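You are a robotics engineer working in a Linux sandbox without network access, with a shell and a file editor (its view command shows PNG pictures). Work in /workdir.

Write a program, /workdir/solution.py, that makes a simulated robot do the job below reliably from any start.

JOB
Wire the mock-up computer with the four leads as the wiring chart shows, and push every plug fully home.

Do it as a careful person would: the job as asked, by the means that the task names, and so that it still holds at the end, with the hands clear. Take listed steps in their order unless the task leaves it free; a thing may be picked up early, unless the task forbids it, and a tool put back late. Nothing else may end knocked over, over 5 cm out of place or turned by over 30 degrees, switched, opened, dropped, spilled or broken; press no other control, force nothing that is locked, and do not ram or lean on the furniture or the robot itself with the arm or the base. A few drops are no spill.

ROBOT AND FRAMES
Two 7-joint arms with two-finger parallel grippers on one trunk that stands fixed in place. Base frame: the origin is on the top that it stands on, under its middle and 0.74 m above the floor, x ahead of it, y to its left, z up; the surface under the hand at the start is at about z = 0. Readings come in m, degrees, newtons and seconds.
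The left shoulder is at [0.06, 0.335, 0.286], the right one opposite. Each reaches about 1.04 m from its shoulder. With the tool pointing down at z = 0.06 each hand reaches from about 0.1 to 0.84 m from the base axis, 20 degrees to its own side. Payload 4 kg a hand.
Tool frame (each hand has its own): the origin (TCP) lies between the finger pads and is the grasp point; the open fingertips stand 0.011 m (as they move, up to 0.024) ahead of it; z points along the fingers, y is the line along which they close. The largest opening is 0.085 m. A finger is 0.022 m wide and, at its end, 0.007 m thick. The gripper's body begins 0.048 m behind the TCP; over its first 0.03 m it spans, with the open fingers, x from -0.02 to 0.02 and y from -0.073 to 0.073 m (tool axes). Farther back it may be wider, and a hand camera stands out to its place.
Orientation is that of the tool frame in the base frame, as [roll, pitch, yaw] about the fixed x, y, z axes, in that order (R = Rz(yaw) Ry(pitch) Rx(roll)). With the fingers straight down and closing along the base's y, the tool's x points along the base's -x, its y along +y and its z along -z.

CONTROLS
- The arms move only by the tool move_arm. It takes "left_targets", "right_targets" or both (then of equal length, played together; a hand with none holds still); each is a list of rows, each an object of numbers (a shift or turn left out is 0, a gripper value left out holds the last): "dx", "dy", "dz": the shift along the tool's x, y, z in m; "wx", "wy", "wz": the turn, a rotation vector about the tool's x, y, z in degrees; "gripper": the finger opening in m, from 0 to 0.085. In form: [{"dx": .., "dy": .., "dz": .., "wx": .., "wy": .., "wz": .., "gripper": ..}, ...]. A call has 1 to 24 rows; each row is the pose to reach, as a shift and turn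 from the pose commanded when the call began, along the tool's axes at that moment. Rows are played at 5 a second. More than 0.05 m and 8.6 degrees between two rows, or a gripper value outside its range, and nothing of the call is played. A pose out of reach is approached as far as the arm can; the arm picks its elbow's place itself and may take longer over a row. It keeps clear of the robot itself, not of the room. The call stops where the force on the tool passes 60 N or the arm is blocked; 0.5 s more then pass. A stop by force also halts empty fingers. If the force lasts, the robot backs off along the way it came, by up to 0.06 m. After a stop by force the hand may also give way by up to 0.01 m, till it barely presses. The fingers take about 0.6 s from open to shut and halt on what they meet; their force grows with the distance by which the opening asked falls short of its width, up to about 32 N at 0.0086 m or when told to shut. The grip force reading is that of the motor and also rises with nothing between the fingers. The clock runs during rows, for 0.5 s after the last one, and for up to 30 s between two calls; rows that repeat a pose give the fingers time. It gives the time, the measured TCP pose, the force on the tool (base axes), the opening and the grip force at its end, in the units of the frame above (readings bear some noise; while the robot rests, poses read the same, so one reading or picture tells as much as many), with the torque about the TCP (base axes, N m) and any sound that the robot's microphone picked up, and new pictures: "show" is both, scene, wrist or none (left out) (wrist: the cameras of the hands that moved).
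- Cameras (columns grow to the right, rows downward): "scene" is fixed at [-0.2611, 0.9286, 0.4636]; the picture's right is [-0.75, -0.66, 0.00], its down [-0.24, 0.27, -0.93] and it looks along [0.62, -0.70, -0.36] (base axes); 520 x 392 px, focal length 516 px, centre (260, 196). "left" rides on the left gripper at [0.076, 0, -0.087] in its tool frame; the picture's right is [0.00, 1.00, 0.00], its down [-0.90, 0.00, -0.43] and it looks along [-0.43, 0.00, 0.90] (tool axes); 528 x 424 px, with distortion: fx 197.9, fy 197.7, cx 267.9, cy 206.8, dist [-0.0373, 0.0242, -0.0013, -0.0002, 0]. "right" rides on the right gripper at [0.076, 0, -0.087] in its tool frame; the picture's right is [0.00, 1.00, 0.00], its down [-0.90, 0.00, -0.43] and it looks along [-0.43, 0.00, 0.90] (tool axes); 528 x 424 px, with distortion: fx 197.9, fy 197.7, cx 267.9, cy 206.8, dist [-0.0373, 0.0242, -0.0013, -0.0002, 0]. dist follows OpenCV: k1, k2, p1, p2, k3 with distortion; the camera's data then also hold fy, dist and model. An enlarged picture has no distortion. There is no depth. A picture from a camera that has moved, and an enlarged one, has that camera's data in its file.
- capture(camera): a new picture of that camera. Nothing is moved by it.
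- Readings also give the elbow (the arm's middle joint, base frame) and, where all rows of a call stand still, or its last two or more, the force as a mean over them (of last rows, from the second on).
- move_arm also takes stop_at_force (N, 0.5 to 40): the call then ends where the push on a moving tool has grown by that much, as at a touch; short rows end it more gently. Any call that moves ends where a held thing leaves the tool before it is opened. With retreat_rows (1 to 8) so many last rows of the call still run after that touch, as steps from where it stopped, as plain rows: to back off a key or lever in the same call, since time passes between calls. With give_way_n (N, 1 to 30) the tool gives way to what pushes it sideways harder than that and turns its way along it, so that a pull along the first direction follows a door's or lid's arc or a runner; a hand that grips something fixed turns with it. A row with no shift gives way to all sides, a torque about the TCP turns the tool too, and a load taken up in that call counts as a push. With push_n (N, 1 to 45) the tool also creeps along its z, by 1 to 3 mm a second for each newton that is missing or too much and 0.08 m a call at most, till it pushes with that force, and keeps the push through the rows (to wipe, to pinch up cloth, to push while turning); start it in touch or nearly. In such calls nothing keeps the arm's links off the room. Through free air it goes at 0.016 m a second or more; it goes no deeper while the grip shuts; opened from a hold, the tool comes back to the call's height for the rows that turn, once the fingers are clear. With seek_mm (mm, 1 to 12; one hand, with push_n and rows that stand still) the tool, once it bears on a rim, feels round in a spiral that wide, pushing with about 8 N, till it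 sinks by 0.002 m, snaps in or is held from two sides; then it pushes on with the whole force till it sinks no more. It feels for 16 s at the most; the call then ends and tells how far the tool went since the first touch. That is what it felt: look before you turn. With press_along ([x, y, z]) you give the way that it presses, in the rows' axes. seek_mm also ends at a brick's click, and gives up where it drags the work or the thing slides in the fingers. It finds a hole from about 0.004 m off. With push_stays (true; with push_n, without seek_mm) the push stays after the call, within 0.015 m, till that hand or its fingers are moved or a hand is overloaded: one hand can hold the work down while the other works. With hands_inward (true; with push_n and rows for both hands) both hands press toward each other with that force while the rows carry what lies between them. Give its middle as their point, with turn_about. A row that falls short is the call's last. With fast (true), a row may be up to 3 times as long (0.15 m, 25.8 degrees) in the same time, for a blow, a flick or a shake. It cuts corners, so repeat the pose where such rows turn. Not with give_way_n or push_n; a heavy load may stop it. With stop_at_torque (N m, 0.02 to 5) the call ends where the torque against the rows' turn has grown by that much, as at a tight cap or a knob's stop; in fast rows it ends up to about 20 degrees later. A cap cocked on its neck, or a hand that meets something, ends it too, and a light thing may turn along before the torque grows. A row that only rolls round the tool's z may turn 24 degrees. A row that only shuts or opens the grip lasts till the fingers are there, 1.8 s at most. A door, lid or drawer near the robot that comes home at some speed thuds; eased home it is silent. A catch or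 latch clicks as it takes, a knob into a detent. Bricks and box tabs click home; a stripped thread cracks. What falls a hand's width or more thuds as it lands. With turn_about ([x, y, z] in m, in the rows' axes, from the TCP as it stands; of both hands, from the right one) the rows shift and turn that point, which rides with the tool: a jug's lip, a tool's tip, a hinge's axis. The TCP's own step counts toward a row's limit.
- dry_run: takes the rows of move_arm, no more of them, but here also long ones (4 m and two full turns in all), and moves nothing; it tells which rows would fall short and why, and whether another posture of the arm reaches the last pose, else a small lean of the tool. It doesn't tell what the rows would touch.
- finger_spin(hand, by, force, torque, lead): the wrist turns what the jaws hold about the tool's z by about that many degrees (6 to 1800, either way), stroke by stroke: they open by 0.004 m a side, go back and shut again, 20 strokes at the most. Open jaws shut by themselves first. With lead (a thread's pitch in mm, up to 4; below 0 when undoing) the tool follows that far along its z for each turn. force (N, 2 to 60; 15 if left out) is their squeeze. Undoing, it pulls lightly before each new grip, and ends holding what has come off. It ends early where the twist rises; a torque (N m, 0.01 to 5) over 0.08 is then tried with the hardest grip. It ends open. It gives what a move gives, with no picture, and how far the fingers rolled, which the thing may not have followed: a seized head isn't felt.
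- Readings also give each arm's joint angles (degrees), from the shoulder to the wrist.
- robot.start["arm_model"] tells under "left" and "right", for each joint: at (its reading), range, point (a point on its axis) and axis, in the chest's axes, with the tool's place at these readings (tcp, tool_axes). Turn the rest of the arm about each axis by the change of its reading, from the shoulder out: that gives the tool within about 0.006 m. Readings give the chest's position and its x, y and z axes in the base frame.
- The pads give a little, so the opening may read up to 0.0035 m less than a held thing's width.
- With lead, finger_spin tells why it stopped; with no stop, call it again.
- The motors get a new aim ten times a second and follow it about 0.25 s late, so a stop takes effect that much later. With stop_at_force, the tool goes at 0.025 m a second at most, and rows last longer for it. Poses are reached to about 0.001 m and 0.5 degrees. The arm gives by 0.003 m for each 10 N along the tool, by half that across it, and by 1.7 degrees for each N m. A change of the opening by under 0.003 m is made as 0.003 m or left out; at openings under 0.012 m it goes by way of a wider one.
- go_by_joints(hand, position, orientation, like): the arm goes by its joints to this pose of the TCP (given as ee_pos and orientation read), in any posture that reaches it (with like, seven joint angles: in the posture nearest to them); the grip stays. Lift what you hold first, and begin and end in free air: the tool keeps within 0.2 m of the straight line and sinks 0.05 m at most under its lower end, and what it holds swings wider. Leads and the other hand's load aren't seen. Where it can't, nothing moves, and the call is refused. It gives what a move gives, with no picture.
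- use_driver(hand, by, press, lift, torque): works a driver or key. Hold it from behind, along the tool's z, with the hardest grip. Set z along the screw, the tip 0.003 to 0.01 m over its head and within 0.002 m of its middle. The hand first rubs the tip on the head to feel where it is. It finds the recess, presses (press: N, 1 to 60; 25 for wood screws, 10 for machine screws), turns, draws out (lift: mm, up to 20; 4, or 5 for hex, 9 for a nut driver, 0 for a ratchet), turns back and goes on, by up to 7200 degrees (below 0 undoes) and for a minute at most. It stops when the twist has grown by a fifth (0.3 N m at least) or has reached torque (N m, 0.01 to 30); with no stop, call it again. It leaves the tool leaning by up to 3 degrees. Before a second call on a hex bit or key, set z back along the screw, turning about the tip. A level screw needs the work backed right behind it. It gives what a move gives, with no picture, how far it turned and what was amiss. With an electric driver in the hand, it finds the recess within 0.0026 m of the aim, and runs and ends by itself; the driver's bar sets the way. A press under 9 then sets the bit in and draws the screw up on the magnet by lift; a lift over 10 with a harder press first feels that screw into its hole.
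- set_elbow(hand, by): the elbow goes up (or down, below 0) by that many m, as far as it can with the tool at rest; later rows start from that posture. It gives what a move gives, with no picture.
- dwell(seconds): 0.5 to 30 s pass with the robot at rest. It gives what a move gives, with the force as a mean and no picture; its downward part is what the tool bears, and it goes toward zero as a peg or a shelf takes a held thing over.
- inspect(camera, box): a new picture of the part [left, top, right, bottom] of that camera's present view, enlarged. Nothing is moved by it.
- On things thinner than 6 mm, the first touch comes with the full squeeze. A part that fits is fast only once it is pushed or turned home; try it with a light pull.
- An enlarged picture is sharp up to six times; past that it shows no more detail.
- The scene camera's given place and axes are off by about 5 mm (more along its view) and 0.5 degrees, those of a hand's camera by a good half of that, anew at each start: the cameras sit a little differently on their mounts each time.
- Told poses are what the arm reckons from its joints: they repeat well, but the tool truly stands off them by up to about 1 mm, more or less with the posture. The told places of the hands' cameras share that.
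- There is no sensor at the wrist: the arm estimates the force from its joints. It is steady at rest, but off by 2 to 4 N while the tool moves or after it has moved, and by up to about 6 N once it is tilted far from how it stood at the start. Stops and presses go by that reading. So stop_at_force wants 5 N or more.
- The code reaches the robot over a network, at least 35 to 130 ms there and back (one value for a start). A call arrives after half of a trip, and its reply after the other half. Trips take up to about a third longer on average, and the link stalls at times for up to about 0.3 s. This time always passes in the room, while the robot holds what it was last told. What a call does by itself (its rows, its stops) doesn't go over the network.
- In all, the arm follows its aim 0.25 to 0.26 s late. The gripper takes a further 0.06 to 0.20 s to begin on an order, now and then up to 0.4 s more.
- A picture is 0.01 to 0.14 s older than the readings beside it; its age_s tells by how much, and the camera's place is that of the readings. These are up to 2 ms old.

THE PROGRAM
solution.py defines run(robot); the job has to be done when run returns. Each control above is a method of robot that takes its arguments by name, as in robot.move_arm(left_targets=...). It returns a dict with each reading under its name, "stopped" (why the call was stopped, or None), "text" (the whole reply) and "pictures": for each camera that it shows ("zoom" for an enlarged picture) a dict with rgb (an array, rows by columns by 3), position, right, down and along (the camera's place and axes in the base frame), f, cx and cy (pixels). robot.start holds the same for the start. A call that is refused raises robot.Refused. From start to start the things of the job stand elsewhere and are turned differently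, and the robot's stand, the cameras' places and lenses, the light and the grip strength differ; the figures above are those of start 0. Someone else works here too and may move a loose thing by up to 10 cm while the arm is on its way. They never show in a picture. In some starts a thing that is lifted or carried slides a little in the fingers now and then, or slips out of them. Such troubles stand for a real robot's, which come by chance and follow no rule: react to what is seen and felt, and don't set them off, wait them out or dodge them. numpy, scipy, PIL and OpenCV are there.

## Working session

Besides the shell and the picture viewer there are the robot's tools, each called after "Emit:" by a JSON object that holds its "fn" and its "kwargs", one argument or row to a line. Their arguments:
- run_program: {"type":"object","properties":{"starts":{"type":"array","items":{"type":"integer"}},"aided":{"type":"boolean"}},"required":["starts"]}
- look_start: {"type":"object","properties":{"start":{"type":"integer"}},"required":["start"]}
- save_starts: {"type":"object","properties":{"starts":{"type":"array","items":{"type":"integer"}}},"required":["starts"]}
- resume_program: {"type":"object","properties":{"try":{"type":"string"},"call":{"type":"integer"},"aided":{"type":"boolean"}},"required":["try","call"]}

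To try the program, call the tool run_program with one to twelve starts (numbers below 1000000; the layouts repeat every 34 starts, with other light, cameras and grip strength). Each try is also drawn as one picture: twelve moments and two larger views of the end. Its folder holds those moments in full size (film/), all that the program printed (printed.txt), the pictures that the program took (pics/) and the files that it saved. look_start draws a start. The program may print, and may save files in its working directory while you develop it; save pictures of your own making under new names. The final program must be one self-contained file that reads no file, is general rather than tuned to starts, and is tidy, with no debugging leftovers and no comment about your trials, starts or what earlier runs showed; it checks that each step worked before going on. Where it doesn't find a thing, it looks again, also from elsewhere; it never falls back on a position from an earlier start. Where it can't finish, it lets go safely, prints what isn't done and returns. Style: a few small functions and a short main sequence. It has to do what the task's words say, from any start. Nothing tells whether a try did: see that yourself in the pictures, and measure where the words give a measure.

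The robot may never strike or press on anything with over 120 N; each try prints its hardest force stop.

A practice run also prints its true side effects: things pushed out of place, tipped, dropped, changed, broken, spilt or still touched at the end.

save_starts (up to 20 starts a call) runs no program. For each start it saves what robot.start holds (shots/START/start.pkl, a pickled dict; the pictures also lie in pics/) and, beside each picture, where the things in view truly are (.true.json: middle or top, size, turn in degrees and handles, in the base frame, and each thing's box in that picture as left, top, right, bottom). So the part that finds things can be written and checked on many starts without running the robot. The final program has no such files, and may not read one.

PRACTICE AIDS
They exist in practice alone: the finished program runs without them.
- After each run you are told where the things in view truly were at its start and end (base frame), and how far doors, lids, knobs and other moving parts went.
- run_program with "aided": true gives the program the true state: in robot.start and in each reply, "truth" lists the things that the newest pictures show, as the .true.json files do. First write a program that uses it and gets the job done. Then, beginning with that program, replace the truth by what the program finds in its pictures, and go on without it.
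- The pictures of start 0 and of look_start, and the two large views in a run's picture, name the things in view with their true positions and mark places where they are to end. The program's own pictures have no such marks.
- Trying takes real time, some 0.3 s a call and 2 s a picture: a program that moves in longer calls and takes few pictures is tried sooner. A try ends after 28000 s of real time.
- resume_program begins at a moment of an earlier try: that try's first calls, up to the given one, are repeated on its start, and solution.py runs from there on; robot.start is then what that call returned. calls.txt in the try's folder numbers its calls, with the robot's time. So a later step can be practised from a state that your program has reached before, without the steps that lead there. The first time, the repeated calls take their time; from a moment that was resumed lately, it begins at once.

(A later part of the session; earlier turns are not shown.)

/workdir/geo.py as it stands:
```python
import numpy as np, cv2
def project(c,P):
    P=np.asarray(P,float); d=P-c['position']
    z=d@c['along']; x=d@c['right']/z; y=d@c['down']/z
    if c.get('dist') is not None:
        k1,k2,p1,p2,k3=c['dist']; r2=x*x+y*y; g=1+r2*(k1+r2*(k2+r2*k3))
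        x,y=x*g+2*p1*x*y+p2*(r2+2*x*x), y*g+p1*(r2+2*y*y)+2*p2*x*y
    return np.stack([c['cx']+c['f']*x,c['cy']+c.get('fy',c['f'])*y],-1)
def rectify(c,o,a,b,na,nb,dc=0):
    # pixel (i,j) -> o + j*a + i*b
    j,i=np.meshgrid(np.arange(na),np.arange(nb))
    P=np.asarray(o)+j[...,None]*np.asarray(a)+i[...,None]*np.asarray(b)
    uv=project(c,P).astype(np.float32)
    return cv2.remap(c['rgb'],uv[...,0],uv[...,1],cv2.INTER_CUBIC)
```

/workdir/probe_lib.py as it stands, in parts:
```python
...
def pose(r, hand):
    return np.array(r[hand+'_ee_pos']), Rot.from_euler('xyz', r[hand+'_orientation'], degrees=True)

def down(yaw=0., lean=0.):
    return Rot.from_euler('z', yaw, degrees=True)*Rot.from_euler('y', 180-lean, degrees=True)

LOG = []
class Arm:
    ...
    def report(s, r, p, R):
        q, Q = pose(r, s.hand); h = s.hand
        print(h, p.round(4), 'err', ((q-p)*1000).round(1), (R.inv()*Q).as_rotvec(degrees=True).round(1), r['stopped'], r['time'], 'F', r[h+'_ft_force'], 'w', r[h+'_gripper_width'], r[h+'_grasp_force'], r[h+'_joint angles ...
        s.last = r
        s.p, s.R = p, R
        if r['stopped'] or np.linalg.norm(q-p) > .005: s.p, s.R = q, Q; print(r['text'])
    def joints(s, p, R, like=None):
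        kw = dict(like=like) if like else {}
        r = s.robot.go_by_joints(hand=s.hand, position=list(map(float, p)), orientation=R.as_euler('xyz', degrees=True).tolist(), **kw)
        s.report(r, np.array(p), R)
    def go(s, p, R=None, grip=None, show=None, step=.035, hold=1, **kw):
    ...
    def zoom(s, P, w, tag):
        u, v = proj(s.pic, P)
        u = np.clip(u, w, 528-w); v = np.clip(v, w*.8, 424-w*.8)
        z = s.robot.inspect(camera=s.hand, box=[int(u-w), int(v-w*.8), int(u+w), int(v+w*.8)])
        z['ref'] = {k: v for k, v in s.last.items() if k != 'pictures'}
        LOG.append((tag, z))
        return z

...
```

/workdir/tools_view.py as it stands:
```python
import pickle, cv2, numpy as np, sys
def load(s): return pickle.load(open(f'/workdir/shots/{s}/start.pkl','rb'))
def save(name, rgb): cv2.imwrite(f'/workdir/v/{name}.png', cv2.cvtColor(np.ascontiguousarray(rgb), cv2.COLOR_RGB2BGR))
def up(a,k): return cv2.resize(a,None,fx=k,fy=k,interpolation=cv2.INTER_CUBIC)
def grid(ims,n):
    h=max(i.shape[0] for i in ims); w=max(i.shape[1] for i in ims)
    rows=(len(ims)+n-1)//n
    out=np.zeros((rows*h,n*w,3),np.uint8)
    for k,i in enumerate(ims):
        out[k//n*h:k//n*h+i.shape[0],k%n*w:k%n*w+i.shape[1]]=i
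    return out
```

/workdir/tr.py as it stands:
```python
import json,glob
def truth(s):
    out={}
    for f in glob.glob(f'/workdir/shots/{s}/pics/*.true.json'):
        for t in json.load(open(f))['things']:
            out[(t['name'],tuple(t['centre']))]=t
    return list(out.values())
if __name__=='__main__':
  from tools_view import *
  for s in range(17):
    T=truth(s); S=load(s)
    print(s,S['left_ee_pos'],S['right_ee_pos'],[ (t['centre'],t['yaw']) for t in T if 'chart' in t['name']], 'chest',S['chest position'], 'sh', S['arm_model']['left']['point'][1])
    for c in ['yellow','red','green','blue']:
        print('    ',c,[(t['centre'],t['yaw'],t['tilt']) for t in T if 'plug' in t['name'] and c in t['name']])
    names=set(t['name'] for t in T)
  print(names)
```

View /workdir/v/a.png

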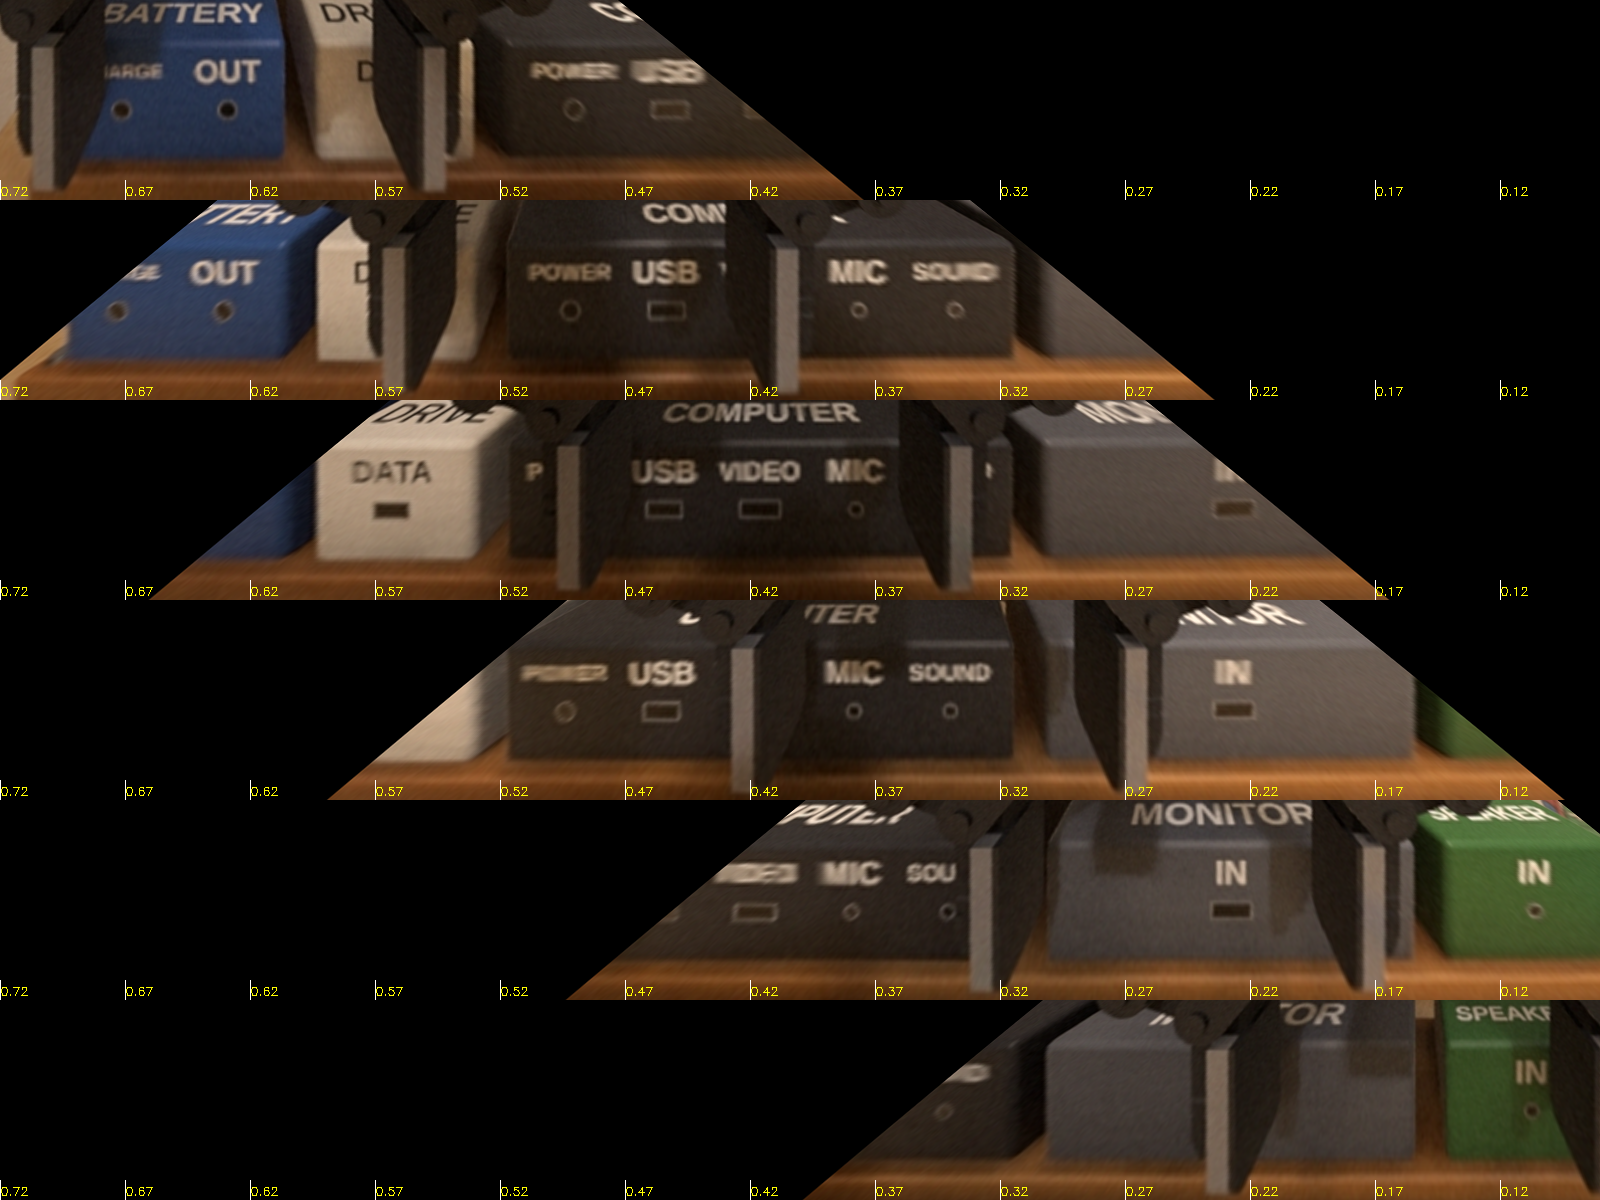

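```bash
cd /workdir; python3 -c "
from tools_view import *
from geo import *
from tr import truth
ims=[];ch=[]
for s in range(34):
    S=load(s); T=[t for t in truth(s) if 'chart' in t['name']]
    if not T: c=np.array([.648,.235,.255]); yaw=0
    else: c=np.array(T[0]['centre']); yaw=np.radians(T[0]['yaw']+90)
    ex=np.array([np.cos(yaw),np.sin(yaw),0]); ey=np.array([-np.sin(yaw),np.cos(yaw),0])
    o=c*[1,1,0]-.18*ex+.33*ey+[0,0,.07]
    im=rectify(S['pictures']['scene'],o,-ey*.00085,[0,0,-.00085],790,72)
    cv2.putText(im,str(s),(2,15),0,.5,(255,255,0)); ims.append(im)
    up_=ex*.178+[0,0,.265]
    ch.append(rectify(S['pictures']['scene'],c+ey*.21+up_/2,-ey*.42/220,-up_/170,220,170))
save('a',grid(ims,2)); save('b',grid(ch,7))
"
```

```text
(no output)
```

View /workdir/v/a.png

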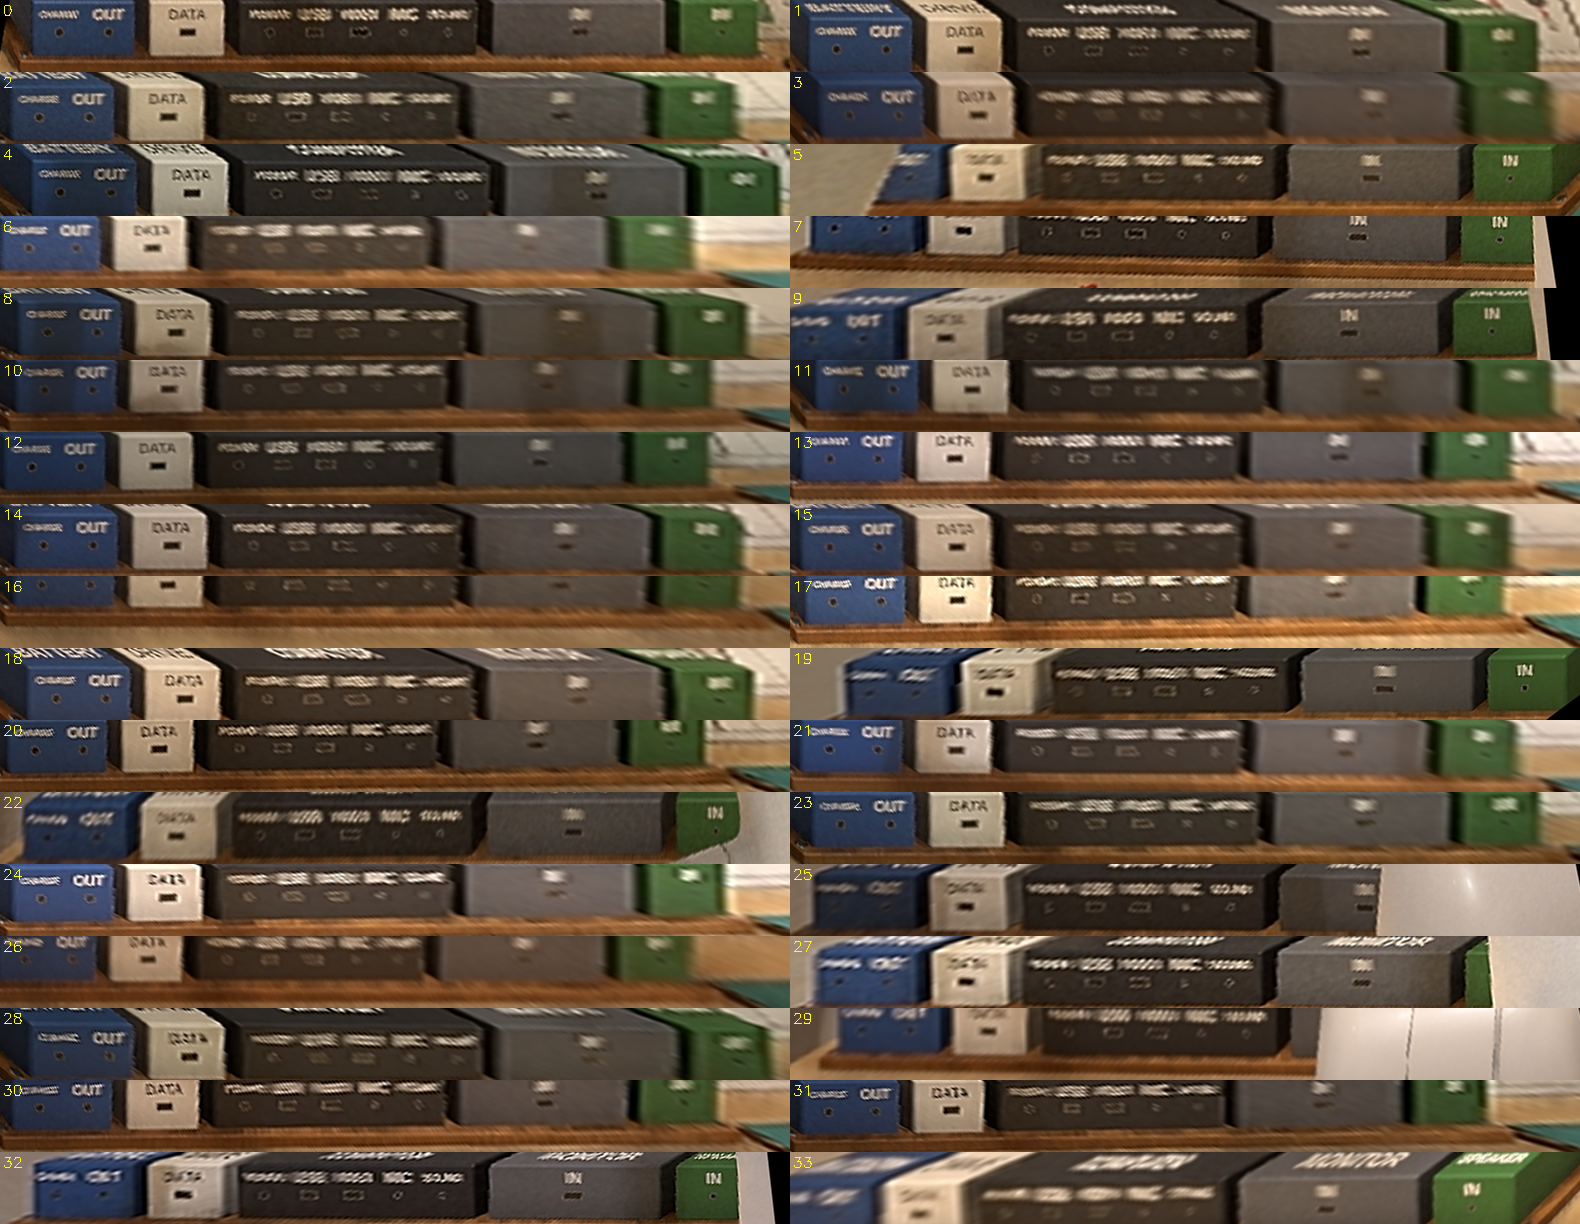

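View /workdir/v/b.png

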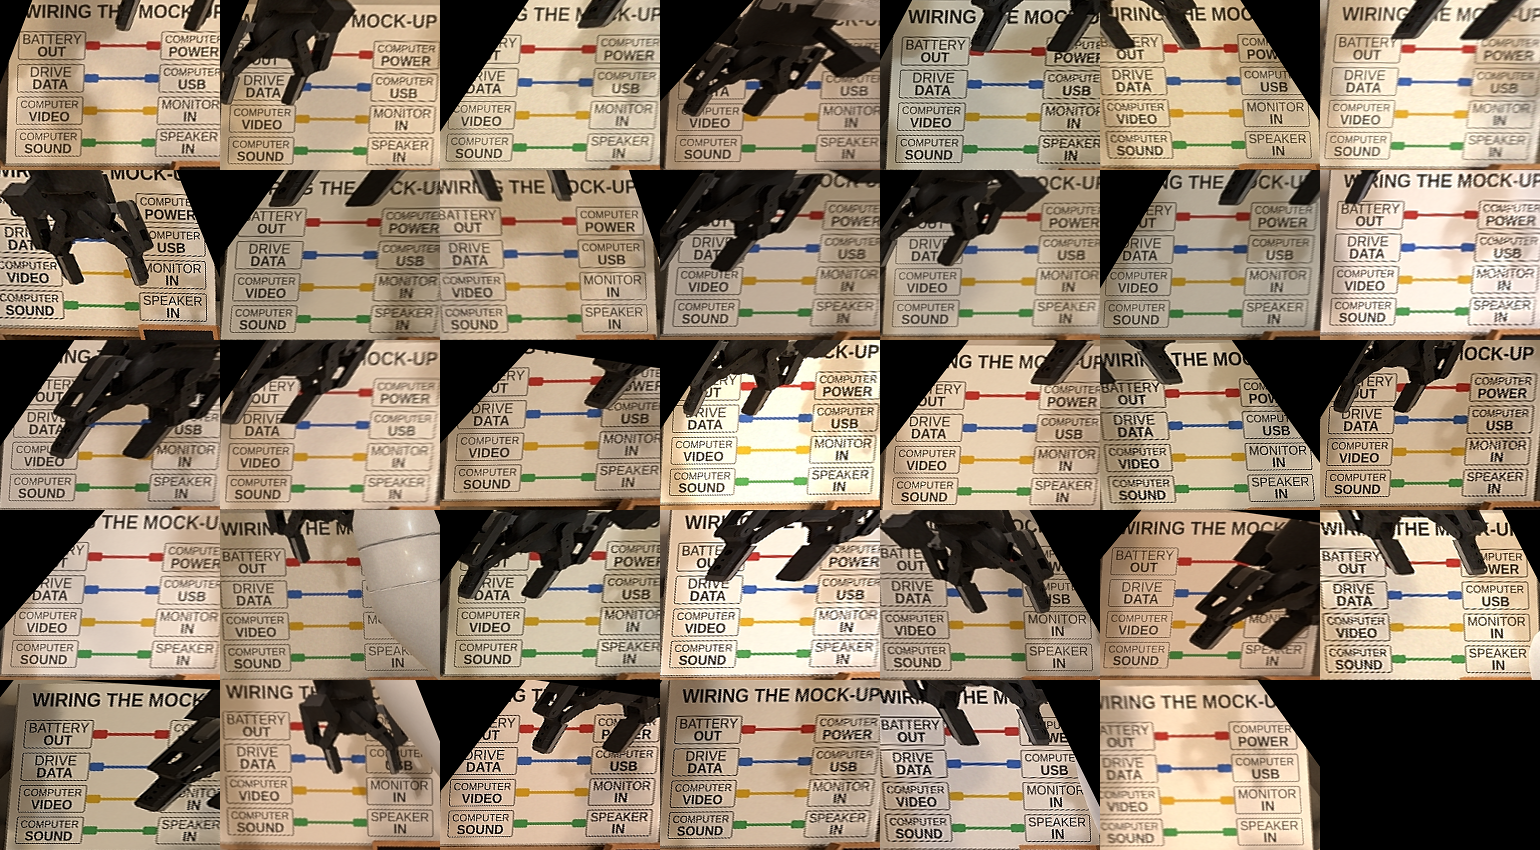

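```bash
cd /workdir; python3 -c "
from tools_view import *
from geo import *
import json
L=pickle.load(open('runs/005_start0/log.pkl','rb'))
T=[t for t in json.load(open('shots/0/pics/000_left.true.json'))['things'] if 'plug' in t['name']]
Z=[(t,r) for t,r in L if t.endswith(' z')]
ims=[]
for (tag,r),t in zip(Z,T):
    c=r['pictures']['zoom']; a=np.radians(t['yaw']+90); ex=np.array([np.cos(a),np.sin(a),0]); ey=np.array([-ex[1],ex[0],0])
    o=np.array(t['centre']); o[2]=t['size'][1]/2
    im=rectify(c,o+.035*ex+.019*ey,-ey*1e-4,-ex*1e-4,380,700)
    for k in range(0,701,50):
        cv2.line(im,(0,k),(15,k),(0,0,0)); cv2.putText(im,str(35-k//10),(17,k+4),0,.4,(0,0,0))
    for k in range(40,380,50): cv2.line(im,(k,0),(k,15),(0,0,0))
    cv2.drawMarker(im,(190,350),(255,255,255),0,30)
    ims.append(im); print(tag,t['centre'],t['yaw'],c['position'],c['along'])
save('a',grid(ims,4))
"
```

```text
yellow video plug z [0.371, 0.626, 0.006] -90.0 [0.3613 0.5791 0.1736] [ 0.2296 -0.0108 -0.9733]
yellow video plug z [0.371, 0.562, 0.006] -90.0 [0.3636 0.5646 0.1717] [ 0.2406  0.019  -0.9704]
red power plug z [0.322, 0.488, 0.006] -110.0 [0.3149 0.4851 0.1613] [ 0.2138 -0.1094 -0.9707]
red power plug z [0.301, 0.431, 0.006] -116.0 [0.2935 0.4339 0.1668] [ 0.2136 -0.108  -0.9709]
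green audio plug z [0.366, 0.378, 0.006] -120.0 [0.3435 0.3878 0.17  ] [ 0.1653 -0.0733 -0.9835]
green audio plug z [0.333, 0.323, 0.006] -120.0 [0.3338 0.3205 0.165 ] [ 0.2319 -0.1486 -0.9614]
blue usb plug z [0.354, 0.204, 0.005] -121.0 [0.3392 0.2091 0.167 ] [ 0.1889 -0.0995 -0.977 ]
blue usb plug z [0.321, 0.149, 0.005] -121.0 [0.3228 0.1493 0.1658] [ 0.2222 -0.1606 -0.9617]
```

View /workdir/v/a.png

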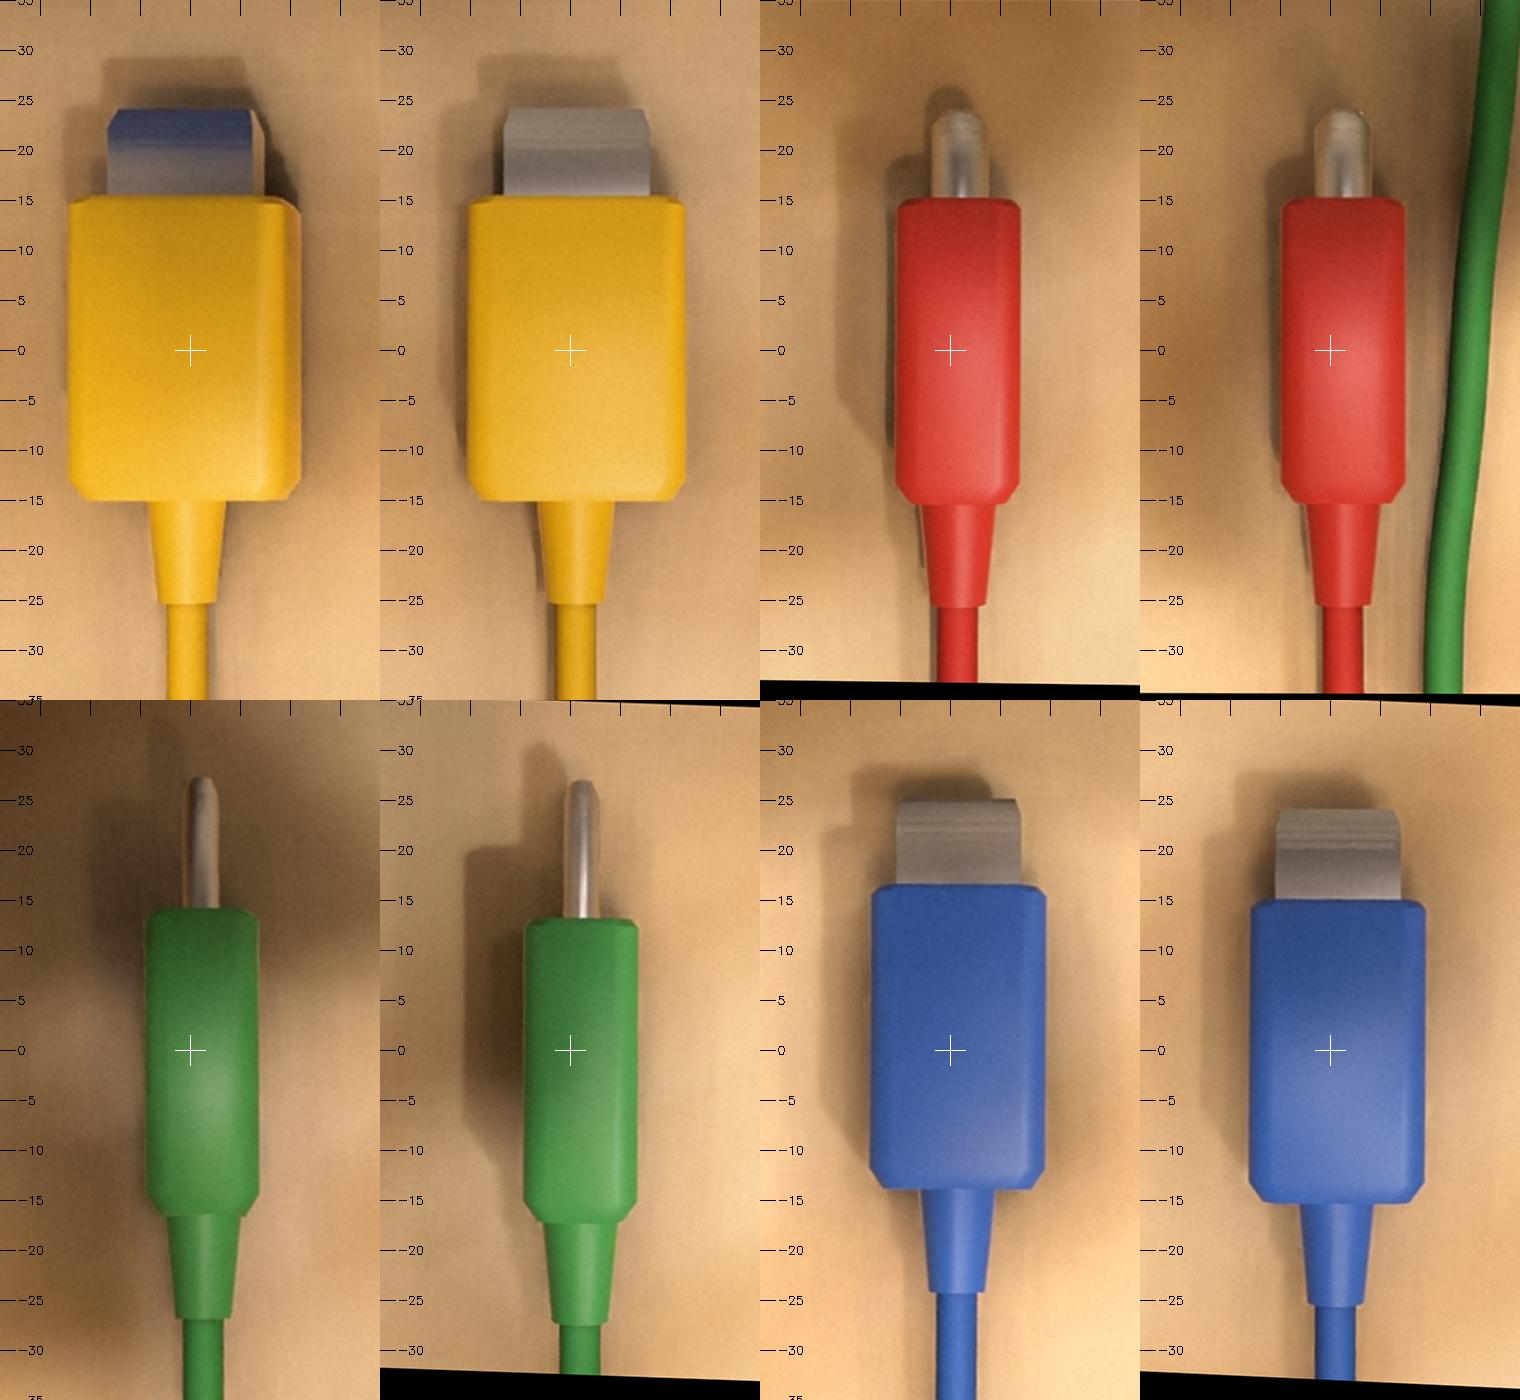

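```bash
cd /workdir; sed -i "s/; print(r\['text'\])$//" probe_lib.py; cat probe_lib.py > solution.py; cat >> solution.py <<'E'

def run(robot):
    T = robot.start['truth']
    L, Rt = Arm(robot, 'left'), Arm(robot, 'right')
    Rt.go([.35, -.2, .35])
    L.joints([.33, .385, .2], down(), like=[-45, 20, -45, 120, -145, -50, -20])
    for w in (0.011, .02, .035):
        L.go([.33, .27, .032], grip=w, hold=4)
        L.go([.33, .27, .018], stop_at_force=6, step=.001, hold=0)
        print(robot.dwell(seconds=.5)['left_ft_force'])
    L.go([.33, .27, .07])
    plugs = [t for t in T if t['name'] == 'red power plug']
    for t, y in zip(plugs, (.6305, .4925)):
        P = np.array(t['centre']); R = down(t['yaw']+90)
        G = P+R.apply([.002, 0, 0]); G[2] = .024+.004
        L.go(G+[0, 0, .05], R, grip=.022)
        L.go(G, show='wrist'); L.zoom(P, 44, 'pre')
        L.go(G, grip=0, hold=5, show='wrist'); L.zoom(P, 44, 'grip')
        off = R.inv().apply(P+R.apply([-.024, 0, 0])-G)
        L.go(G+[0, 0, .05], show='wrist'); L.zoom(L.p+R.apply(off+[.02, 0, 0]), 44, 'lift')
        S = np.array([.418, y, .0325]); R = down()
        A = S-R.apply(off)
        L.go(A+[-.02, 0, .02], R)
        L.go(A+[-.015, 0, 0], R, show='wrist'); L.zoom(S+[-.03, 0, 0], 44, 'front')
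        L.go(A+[-.003, 0, 0], R, show='wrist'); L.zoom(S+[-.02, 0, 0], 44, 'front')
        r = L.go(A+[.012, 0, 0], R, show='wrist', stop_at_force=8, step=.001); L.zoom(S+[-.02, 0, 0], 44, 'touch')
        r = robot.move_arm(left_targets=[{}]*4, push_n=25, seek_mm=4, press_along=[-1, 0, 0], show='wrist')
        print(r['text']); L.p, L.R = pose(r, 'left'); L.last = r; L.pic = r['pictures']['left']
        L.zoom(S+[-.02, 0, 0], 44, 'seek')
        L.go(L.p, grip=.024, hold=4)
        L.go(L.p+[-.01, 0, .05], show='wrist'); L.zoom(S+[-.02, 0, 0], 44, 'after')
    L.go([.33, .5, .2], grip=.085, show='both')
    pickle.dump(LOG, open('log.pkl', 'wb'))
E
```

```text
(no output)
```

Emit:
{"fn": "run_program", "kwargs": {
  "starts": [0],
  "aided": true
}}

```text
start 0: the program ran to its end; ended at 88 s after 51 calls; force stops 1, the hardest at 60 N; side effects: none; picture: runs/006_start0/film.png
truly, at the start (base frame, m): yellow video lead middle [0.269, 0.594, 0.003]; yellow video plug middle [0.371, 0.626, 0.006], turned -90.0 degrees; yellow video plug middle [0.371, 0.562, 0.006], turned -90.0 degrees; red power lead middle [0.216, 0.496, 0.003]; red power plug middle [0.322, 0.488, 0.006], turned -110.0 degrees; red power plug middle [0.301, 0.431, 0.006], turned -116.0 degrees; green audio lead middle [0.259, 0.402, 0.003]; green audio plug middle [0.366, 0.378, 0.006], turned -120.0 degrees; green audio plug middle [0.333, 0.323, 0.006], turned -120.0 degrees; blue usb lead middle [0.251, 0.23, 0.003]; blue usb plug middle [0.354, 0.204, 0.005], turned -121.0 degrees; blue usb plug middle [0.321, 0.149, 0.005], turned -121.0 degrees; wiring chart middle [0.598, 0.385, 0.255], turned -90.0 degrees; yellow keycap middle [0.36, 0.01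, 0.016], turned -90.0 degrees; red keycap middle [0.31, 0.01, 0.016], turned -90.0 degrees; green key switch middle [0.255, 0.032, 0.019], turned -90.0 degrees
truly, at the end (base frame, m): yellow video lead middle [0.269, 0.594, 0.003]; yellow video plug middle [0.371, 0.626, 0.006], turned -90.0 degrees; yellow video plug middle [0.371, 0.562, 0.006], turned -90.0 degrees; red power lead middle [0.28, 0.576, 0.014]; red power plug middle [0.405, 0.63, 0.035], turned -90.0 degrees; red power plug middle [0.306, 0.437, 0.006], turned -153.0 degrees; green audio lead middle [0.259, 0.402, 0.003]; green audio plug middle [0.366, 0.378, 0.006], turned -120.0 degrees; green audio plug middle [0.333, 0.323, 0.006], turned -120.0 degrees; blue usb lead middle [0.251, 0.23, 0.003]; blue usb plug middle [0.354, 0.204, 0.005], turned -121.0 degrees; blue usb plug middle [0.321, 0.149, 0.005], turned -121.0 degrees; wiring chart middle [0.598, 0.385, 0.255], turned -90.0 degrees; keypad leaflet middle [0.554, -0.17, 0.133], turned -90.0 degrees; keypad case middle [0.305, -0.17, 0.027], turned -90.0 degrees; teal kit board middle [0.305, -0.17, 0.008], turned -90.0 degrees
e on the tool passed its limit at 60 N (the readings are from after the stop); the commanded pose is now the measured one 56.1 F [1.0, 0.7, 4.0] w 0.0 21.9 [-50.6, 35.0, -37.4, 140.2, -114.8, -22.9, -18.5]
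left [0.2992 0.4319 0.078 ] err [ 0.2  0.1 -9.4] [-0.1  0.1  0. ] stopped in row 2 (left hand): the held thing left the tool; the commanded pose is now the measured one 57.0 F [0.4, 1.6, -0.7] w 0.0 25.7 [-59.0, 30.9, -48.0, 138.5, -127.7, -29.4, -6.6]
left [0.372  0.4925 0.0745] err [ 0.4  0.  -0.2] [-0.   0.1  0.1] None 58.7 F [-0.1, 0.3, 1.5] w 0.0 25.7 [-58.7, 36.3, -43.8, 121.4, -138.9, -38.5, -13.4]
left [0.377  0.4925 0.0545] err [ 0.  -0.2 -0.3] [0.1 0.1 0.1] None 59.6 F [1.6, 0.9, 0.3] w 0.0 25.8 [-56.0, 38.7, -40.6, 121.6, -135.8, -35.7, -16.1]
left [0.389  0.4925 0.0545] err [ 0.1 -0.6 -0.2] [0.1 0.1 0.1] None 60.7 F [-0.3, 0.6, -0.3] w 0.0 25.7 [-54.9, 39.6, -40.7, 119.6, -136.3, -36.9, -16.1]
left [0.404  0.4925 0.0545] err [-0.4 -0.2 -0.2] [0.1 0.1 0.1] None 64.8 F [0.8, 0.3, 0.5] w 0.0 25.7 [-53.6, 40.6, -40.8, 117.1, -136.7, -38.4, -16.0]
time: 82.3
left_ee_pos: [0.409, 0.4897, 0.0556]
left_orientation: [-179.7, -0.4, -179.9]
left_ft_force: [-9.2, 5.1, 5.3]
left_mean force: [-7.82, 1.3, 1.69]
left_wrist_torque: [-0.09, 0.18, -0.01]
left_gripper_width: 0.0
left_grasp_force: 26.1
left_joint angles: [-53.0, 41.0, -41.1, 116.1, -137.6, -39.4, -15.9]
left_elbow: [0.2191, 0.5518, 0.6061]
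right_ee_pos: [0.3501, -0.2, 0.35]
right_orientation: [-180.0, 0.0, 180.0]
right_ft_force: [-0.5, -0.9, 1.2]
right_mean force: [-0.46, -0.95, 1.14]
right_wrist_torque: [0.11, -0.07, 0.26]
right_gripper_width: 0.0852
right_grasp_force: 0.1
right_joint angles: [30.4, 0.8, 6.6, 97.8, -0.1, 81.4, 156.3]
right_elbow: [0.068, -0.331, 0.707]
left joints allow a turn about the tool's z of: [220.0, -190.0]
the left tool went since the first touch: [0.0, -0.0029, 0.0011]
chest position: [-0.0, 0.0, 0.2857]
chest axes: [[1.0, 0.0, 0.0001], [0.0, 1.0, 0.0001], [-0.0001, -0.0001, 1.0]]
stops so far: 1, the hardest at 60 N
left [0.409  0.4897 0.0556] err [0.  0.  0.1] [-0.  -0.1  0. ] None 84.8 F [1.0, 1.9, 0.5] w 0.024 0.0 [-53.0, 40.9, -41.0, 116.1, -137.6, -39.3, -15.9]
left [0.399  0.4897 0.1056] err [ 6.  -3.1  0.3] [ 0.4 -0.4  0. ] None 85.9 F [0.6, 0.8, -0.5] w 0.024 0.0 [-58.1, 35.5, -47.5, 114.6, -144.3, -45.8, -10.4]
left [0.33 0.5  0.2 ] err [-0.1  0.4 -0.9] [ 0.1  0.2 -0. ] None 87.6 F [1.0, 0.1, -0.5] w 0.0852 0.2 [-81.8, 20.3, -62.0, 116.2, -159.2, -56.3, 9.1]
```

```bash
cd /workdir; grep -v -E "^(right_|chest|left_elbow|left joints|left_joint)" runs/006_start0/printed.txt | head -48 | cut -c1-230; python3 -c "
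from tools_view import *
L=pickle.load(open('runs/006_start0/log.pkl','rb'))
z=[r['pictures']['zoom']['rgb'][::-1,::-1] for t,r in L if t!='wide']
w=[r['pictures']['left']['rgb'][::-1,::-1] for t,r in L if t=='wide']
save('a',grid(z[:10]+[w[3],w[8]],3))
"
```

```text
right [ 0.35 -0.2   0.35] err [-0.1 -0.3  0.1] [-0.1 -0.   0. ] None 2.6 F [-0.6, -0.9, 1.0] w 0.0852 0.1 [30.4, 0.7, 6.7, 97.9, -0.2, 81.4, 156.3]
left [0.33  0.385 0.2  ] err [-0.1 -0.1  0. ] [-0.3 -0.1 -0. ] None 12.7 F [0.6, 0.6, 0.2] w 0.0852 0.0 [-70.8, 12.7, -68.1, 123.2, -164.9, -52.9, -6.0]
left [0.33  0.27  0.032] err [ 0.4  0.  -0.2] [-0.2  0.1  0. ] None 15.3 F [1.0, 3.5, -0.3] w 0.0108 0.1 [-8.8, 34.2, -28.5, 137.0, -127.2, -19.8, -66.5]
left [0.33  0.27  0.018] err [ 0.  -0.2  6.5] [-0.2  0.1  0. ] stopped in row 11 (left hand): the force on the tool changed by as much as was asked; the commanded pose now lies on the row's line, as far along as the tool got 18.0 
[0.7, 1.3, 1.8]
left [0.33  0.27  0.032] err [-0.5 -0.1 -0.2] [0. 0. 0.] None 20.6 F [0.1, 1.1, -0.3] w 0.0196 0.0 [-8.7, 34.1, -28.4, 137.1, -127.2, -19.7, -66.6]
left [0.33  0.27  0.018] err [0.4 0.  6. ] [ 0.1 -0.   0. ] stopped in row 11 (left hand): the force on the tool changed by as much as was asked; the commanded pose now lies on the row's line, as far along as the tool got 23.4 F [
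[-0.3, 0.8, 0.1]
left [0.33  0.27  0.032] err [-0.4 -0.1 -0.1] [-0.1  0.   0. ] None 26.1 F [-1.3, -0.3, -2.0] w 0.0348 0.1 [-8.8, 34.1, -28.5, 137.1, -127.3, -19.8, -66.5]
left [0.33  0.27  0.018] err [-0.4 -0.1  5.1] [0. 0. 0.] stopped in row 12 (left hand): the force on the tool changed by as much as was asked; the commanded pose now lies on the row's line, as far along as the tool got 29.2 F [-0.
[-0.3, -0.2, 0.7]
left [0.33 0.27 0.07] err [ 0.2  0.5 -0.3] [-0.1  0.   0. ] None 31.4 F [0.8, 0.5, -1.3] w 0.0348 0.1 [-18.0, 29.4, -40.1, 135.0, -137.8, -28.3, -56.9]
left [0.3201 0.4887 0.078 ] err [-0.3  0.8 -0.7] [ 0.2 -0.2 -0.3] None 33.6 F [-0.3, 0.0, 0.5] w 0.0216 0.0 [-68.8, 34.4, -50.8, 129.5, -133.3, -36.6, 2.9]
left [0.3201 0.4887 0.028 ] err [ 0.1  0.5 -0.5] [ 0.2 -0.2  0.2] None 34.7 F [-0.4, 0.5, 1.1] w 0.0216 0.1 [-60.3, 39.8, -39.3, 131.9, -121.1, -27.9, -7.4]
left [0.3201 0.4887 0.028 ] err [ 0.1  0.5 -0.6] [ 0.2 -0.2  0.2] None 37.0 F [-0.3, 0.6, 1.0] w 0.012 31.4 [-60.2, 39.8, -39.2, 132.0, -121.1, -27.9, -7.4]
left [0.3201 0.4887 0.078 ] err [-0.5  0.2 -0.3] [ 0.2 -0.2  0.2] None 38.3 F [1.0, 0.6, -0.3] w 0.012 32.1 [-68.7, 34.2, -50.5, 129.6, -133.7, -36.5, 3.6]
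left [0.372  0.6305 0.0745] err [ 0.1  0.6 -0.5] [ 0.  -0.1  0.1] None 40.1 F [-1.1, 2.3, 0.2] w 0.012 31.9 [-73.3, 44.1, -45.3, 106.3, -138.2, -47.7, 6.4]
left [0.377  0.6305 0.0545] err [-0.3  0.1 -0.4] [-0.1 -0.   0.1] None 41.1 F [-0.8, 0.9, 0.7] w 0.012 32.3 [-71.3, 46.1, -43.2, 106.5, -136.1, -45.5, 4.4]
left [0.389  0.6305 0.0545] err [-0.3  0.1 -0.8] [-0.1 -0.   0.1] None 42.2 F [-1.4, 1.0, -0.4] w 0.012 31.5 [-69.8, 46.9, -43.1, 104.7, -136.4, -46.5, 4.1]
left [0.404  0.6305 0.0545] err [-9.9 -0.4  0.7] [-0.   0.1  0.2] stopped in row 12 (left hand): the force on the tool changed by as much as was asked; the commanded pose now lies on the row's line, as far along as the tool got 45
time: 48.5
left_ee_pos: [0.4047, 0.6299, 0.0564]
left_orientation: [-179.7, -3.3, -179.7]
left_ft_force: [-1.8, 0.0, 1.4]
left_mean force: [-11.39, -0.82, 3.58]
left_wrist_torque: [-0.04, 0.14, 0.03]
left_gripper_width: 0.012
left_grasp_force: 31.6
the left tool went since the first touch: [0.0103, -0.0002, 0.0014]
heard: snap
stopped in row 4 (left hand): it sank and bears again, or is held from two sides; the commanded pose is now the measured one
left [0.4047 0.6299 0.0564] err [-0.1  0.  -0.1] [0. 0. 0.] None 50.4 F [0.0, 1.0, 1.0] w 0.024 0.0 [-65.8, 48.7, -42.5, 99.2, -138.1, -52.7, 4.0]
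left [0.3947 0.6299 0.1064] err [-0.3  0.7  0.1] [0. 0. 0.] None 51.6 F [1.4, 1.4, 0.4] w 0.024 0.0 [-69.1, 43.6, -46.2, 98.4, -142.3, -58.0, 7.7]
left [0.2992 0.4319 0.078 ] err [-0.4  0.4  1.4] [ 0.1 -0.  -0.1] None 53.9 F [0.0, 0.4, 1.1] w 0.0208 0.1 [-62.4, 30.1, -51.7, 137.1, -132.7, -32.2, -1.8]
left [0.2992 0.4319 0.028 ] err [1.8 1.2 7.3] [-0.7  0.  -0.2] None 55.0 F [0.8, 2.9, 21.2] w 0.0216 1.9 [-50.6, 35.2, -37.4, 140.0, -114.9, -23.2, -18.6]
left [0.2992 0.4319 0.028 ] err [1.6 0.  7.8] [ 0.1 -0.3  0.3] stopped in row 2 (left hand): the force on the tool passed its limit at 60 N (the readings are from after the stop); the commanded pose is now the measured one 56.1 F 
left [0.2992 0.4319 0.078 ] err [ 0.2  0.1 -9.4] [-0.1  0.1  0. ] stopped in row 2 (left hand): the held thing left the tool; the commanded pose is now the measured one 57.0 F [0.4, 1.6, -0.7] w 0.0 25.7 [-59.0, 30.9, -48.0, 138.5
left [0.372  0.4925 0.0745] err [ 0.4  0.  -0.2] [-0.   0.1  0.1] None 58.7 F [-0.1, 0.3, 1.5] w 0.0 25.7 [-58.7, 36.3, -43.8, 121.4, -138.9, -38.5, -13.4]
left [0.377  0.4925 0.0545] err [ 0.  -0.2 -0.3] [0.1 0.1 0.1] None 59.6 F [1.6, 0.9, 0.3] w 0.0 25.8 [-56.0, 38.7, -40.6, 121.6, -135.8, -35.7, -16.1]
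left [0.389  0.4925 0.0545] err [ 0.1 -0.6 -0.2] [0.1 0.1 0.1] None 60.7 F [-0.3, 0.6, -0.3] w 0.0 25.7 [-54.9, 39.6, -40.7, 119.6, -136.3, -36.9, -16.1]
left [0.404  0.4925 0.0545] err [-0.4 -0.2 -0.2] [0.1 0.1 0.1] None 64.8 F [0.8, 0.3, 0.5] w 0.0 25.7 [-53.6, 40.6, -40.8, 117.1, -136.7, -38.4, -16.0]
time: 82.3
left_ee_pos: [0.409, 0.4897, 0.0556]
left_orientation: [-179.7, -0.4, -179.9]
left_ft_force: [-9.2, 5.1, 5.3]
left_mean force: [-7.82, 1.3, 1.69]
left_wrist_torque: [-0.09, 0.18, -0.01]
left_gripper_width: 0.0
```

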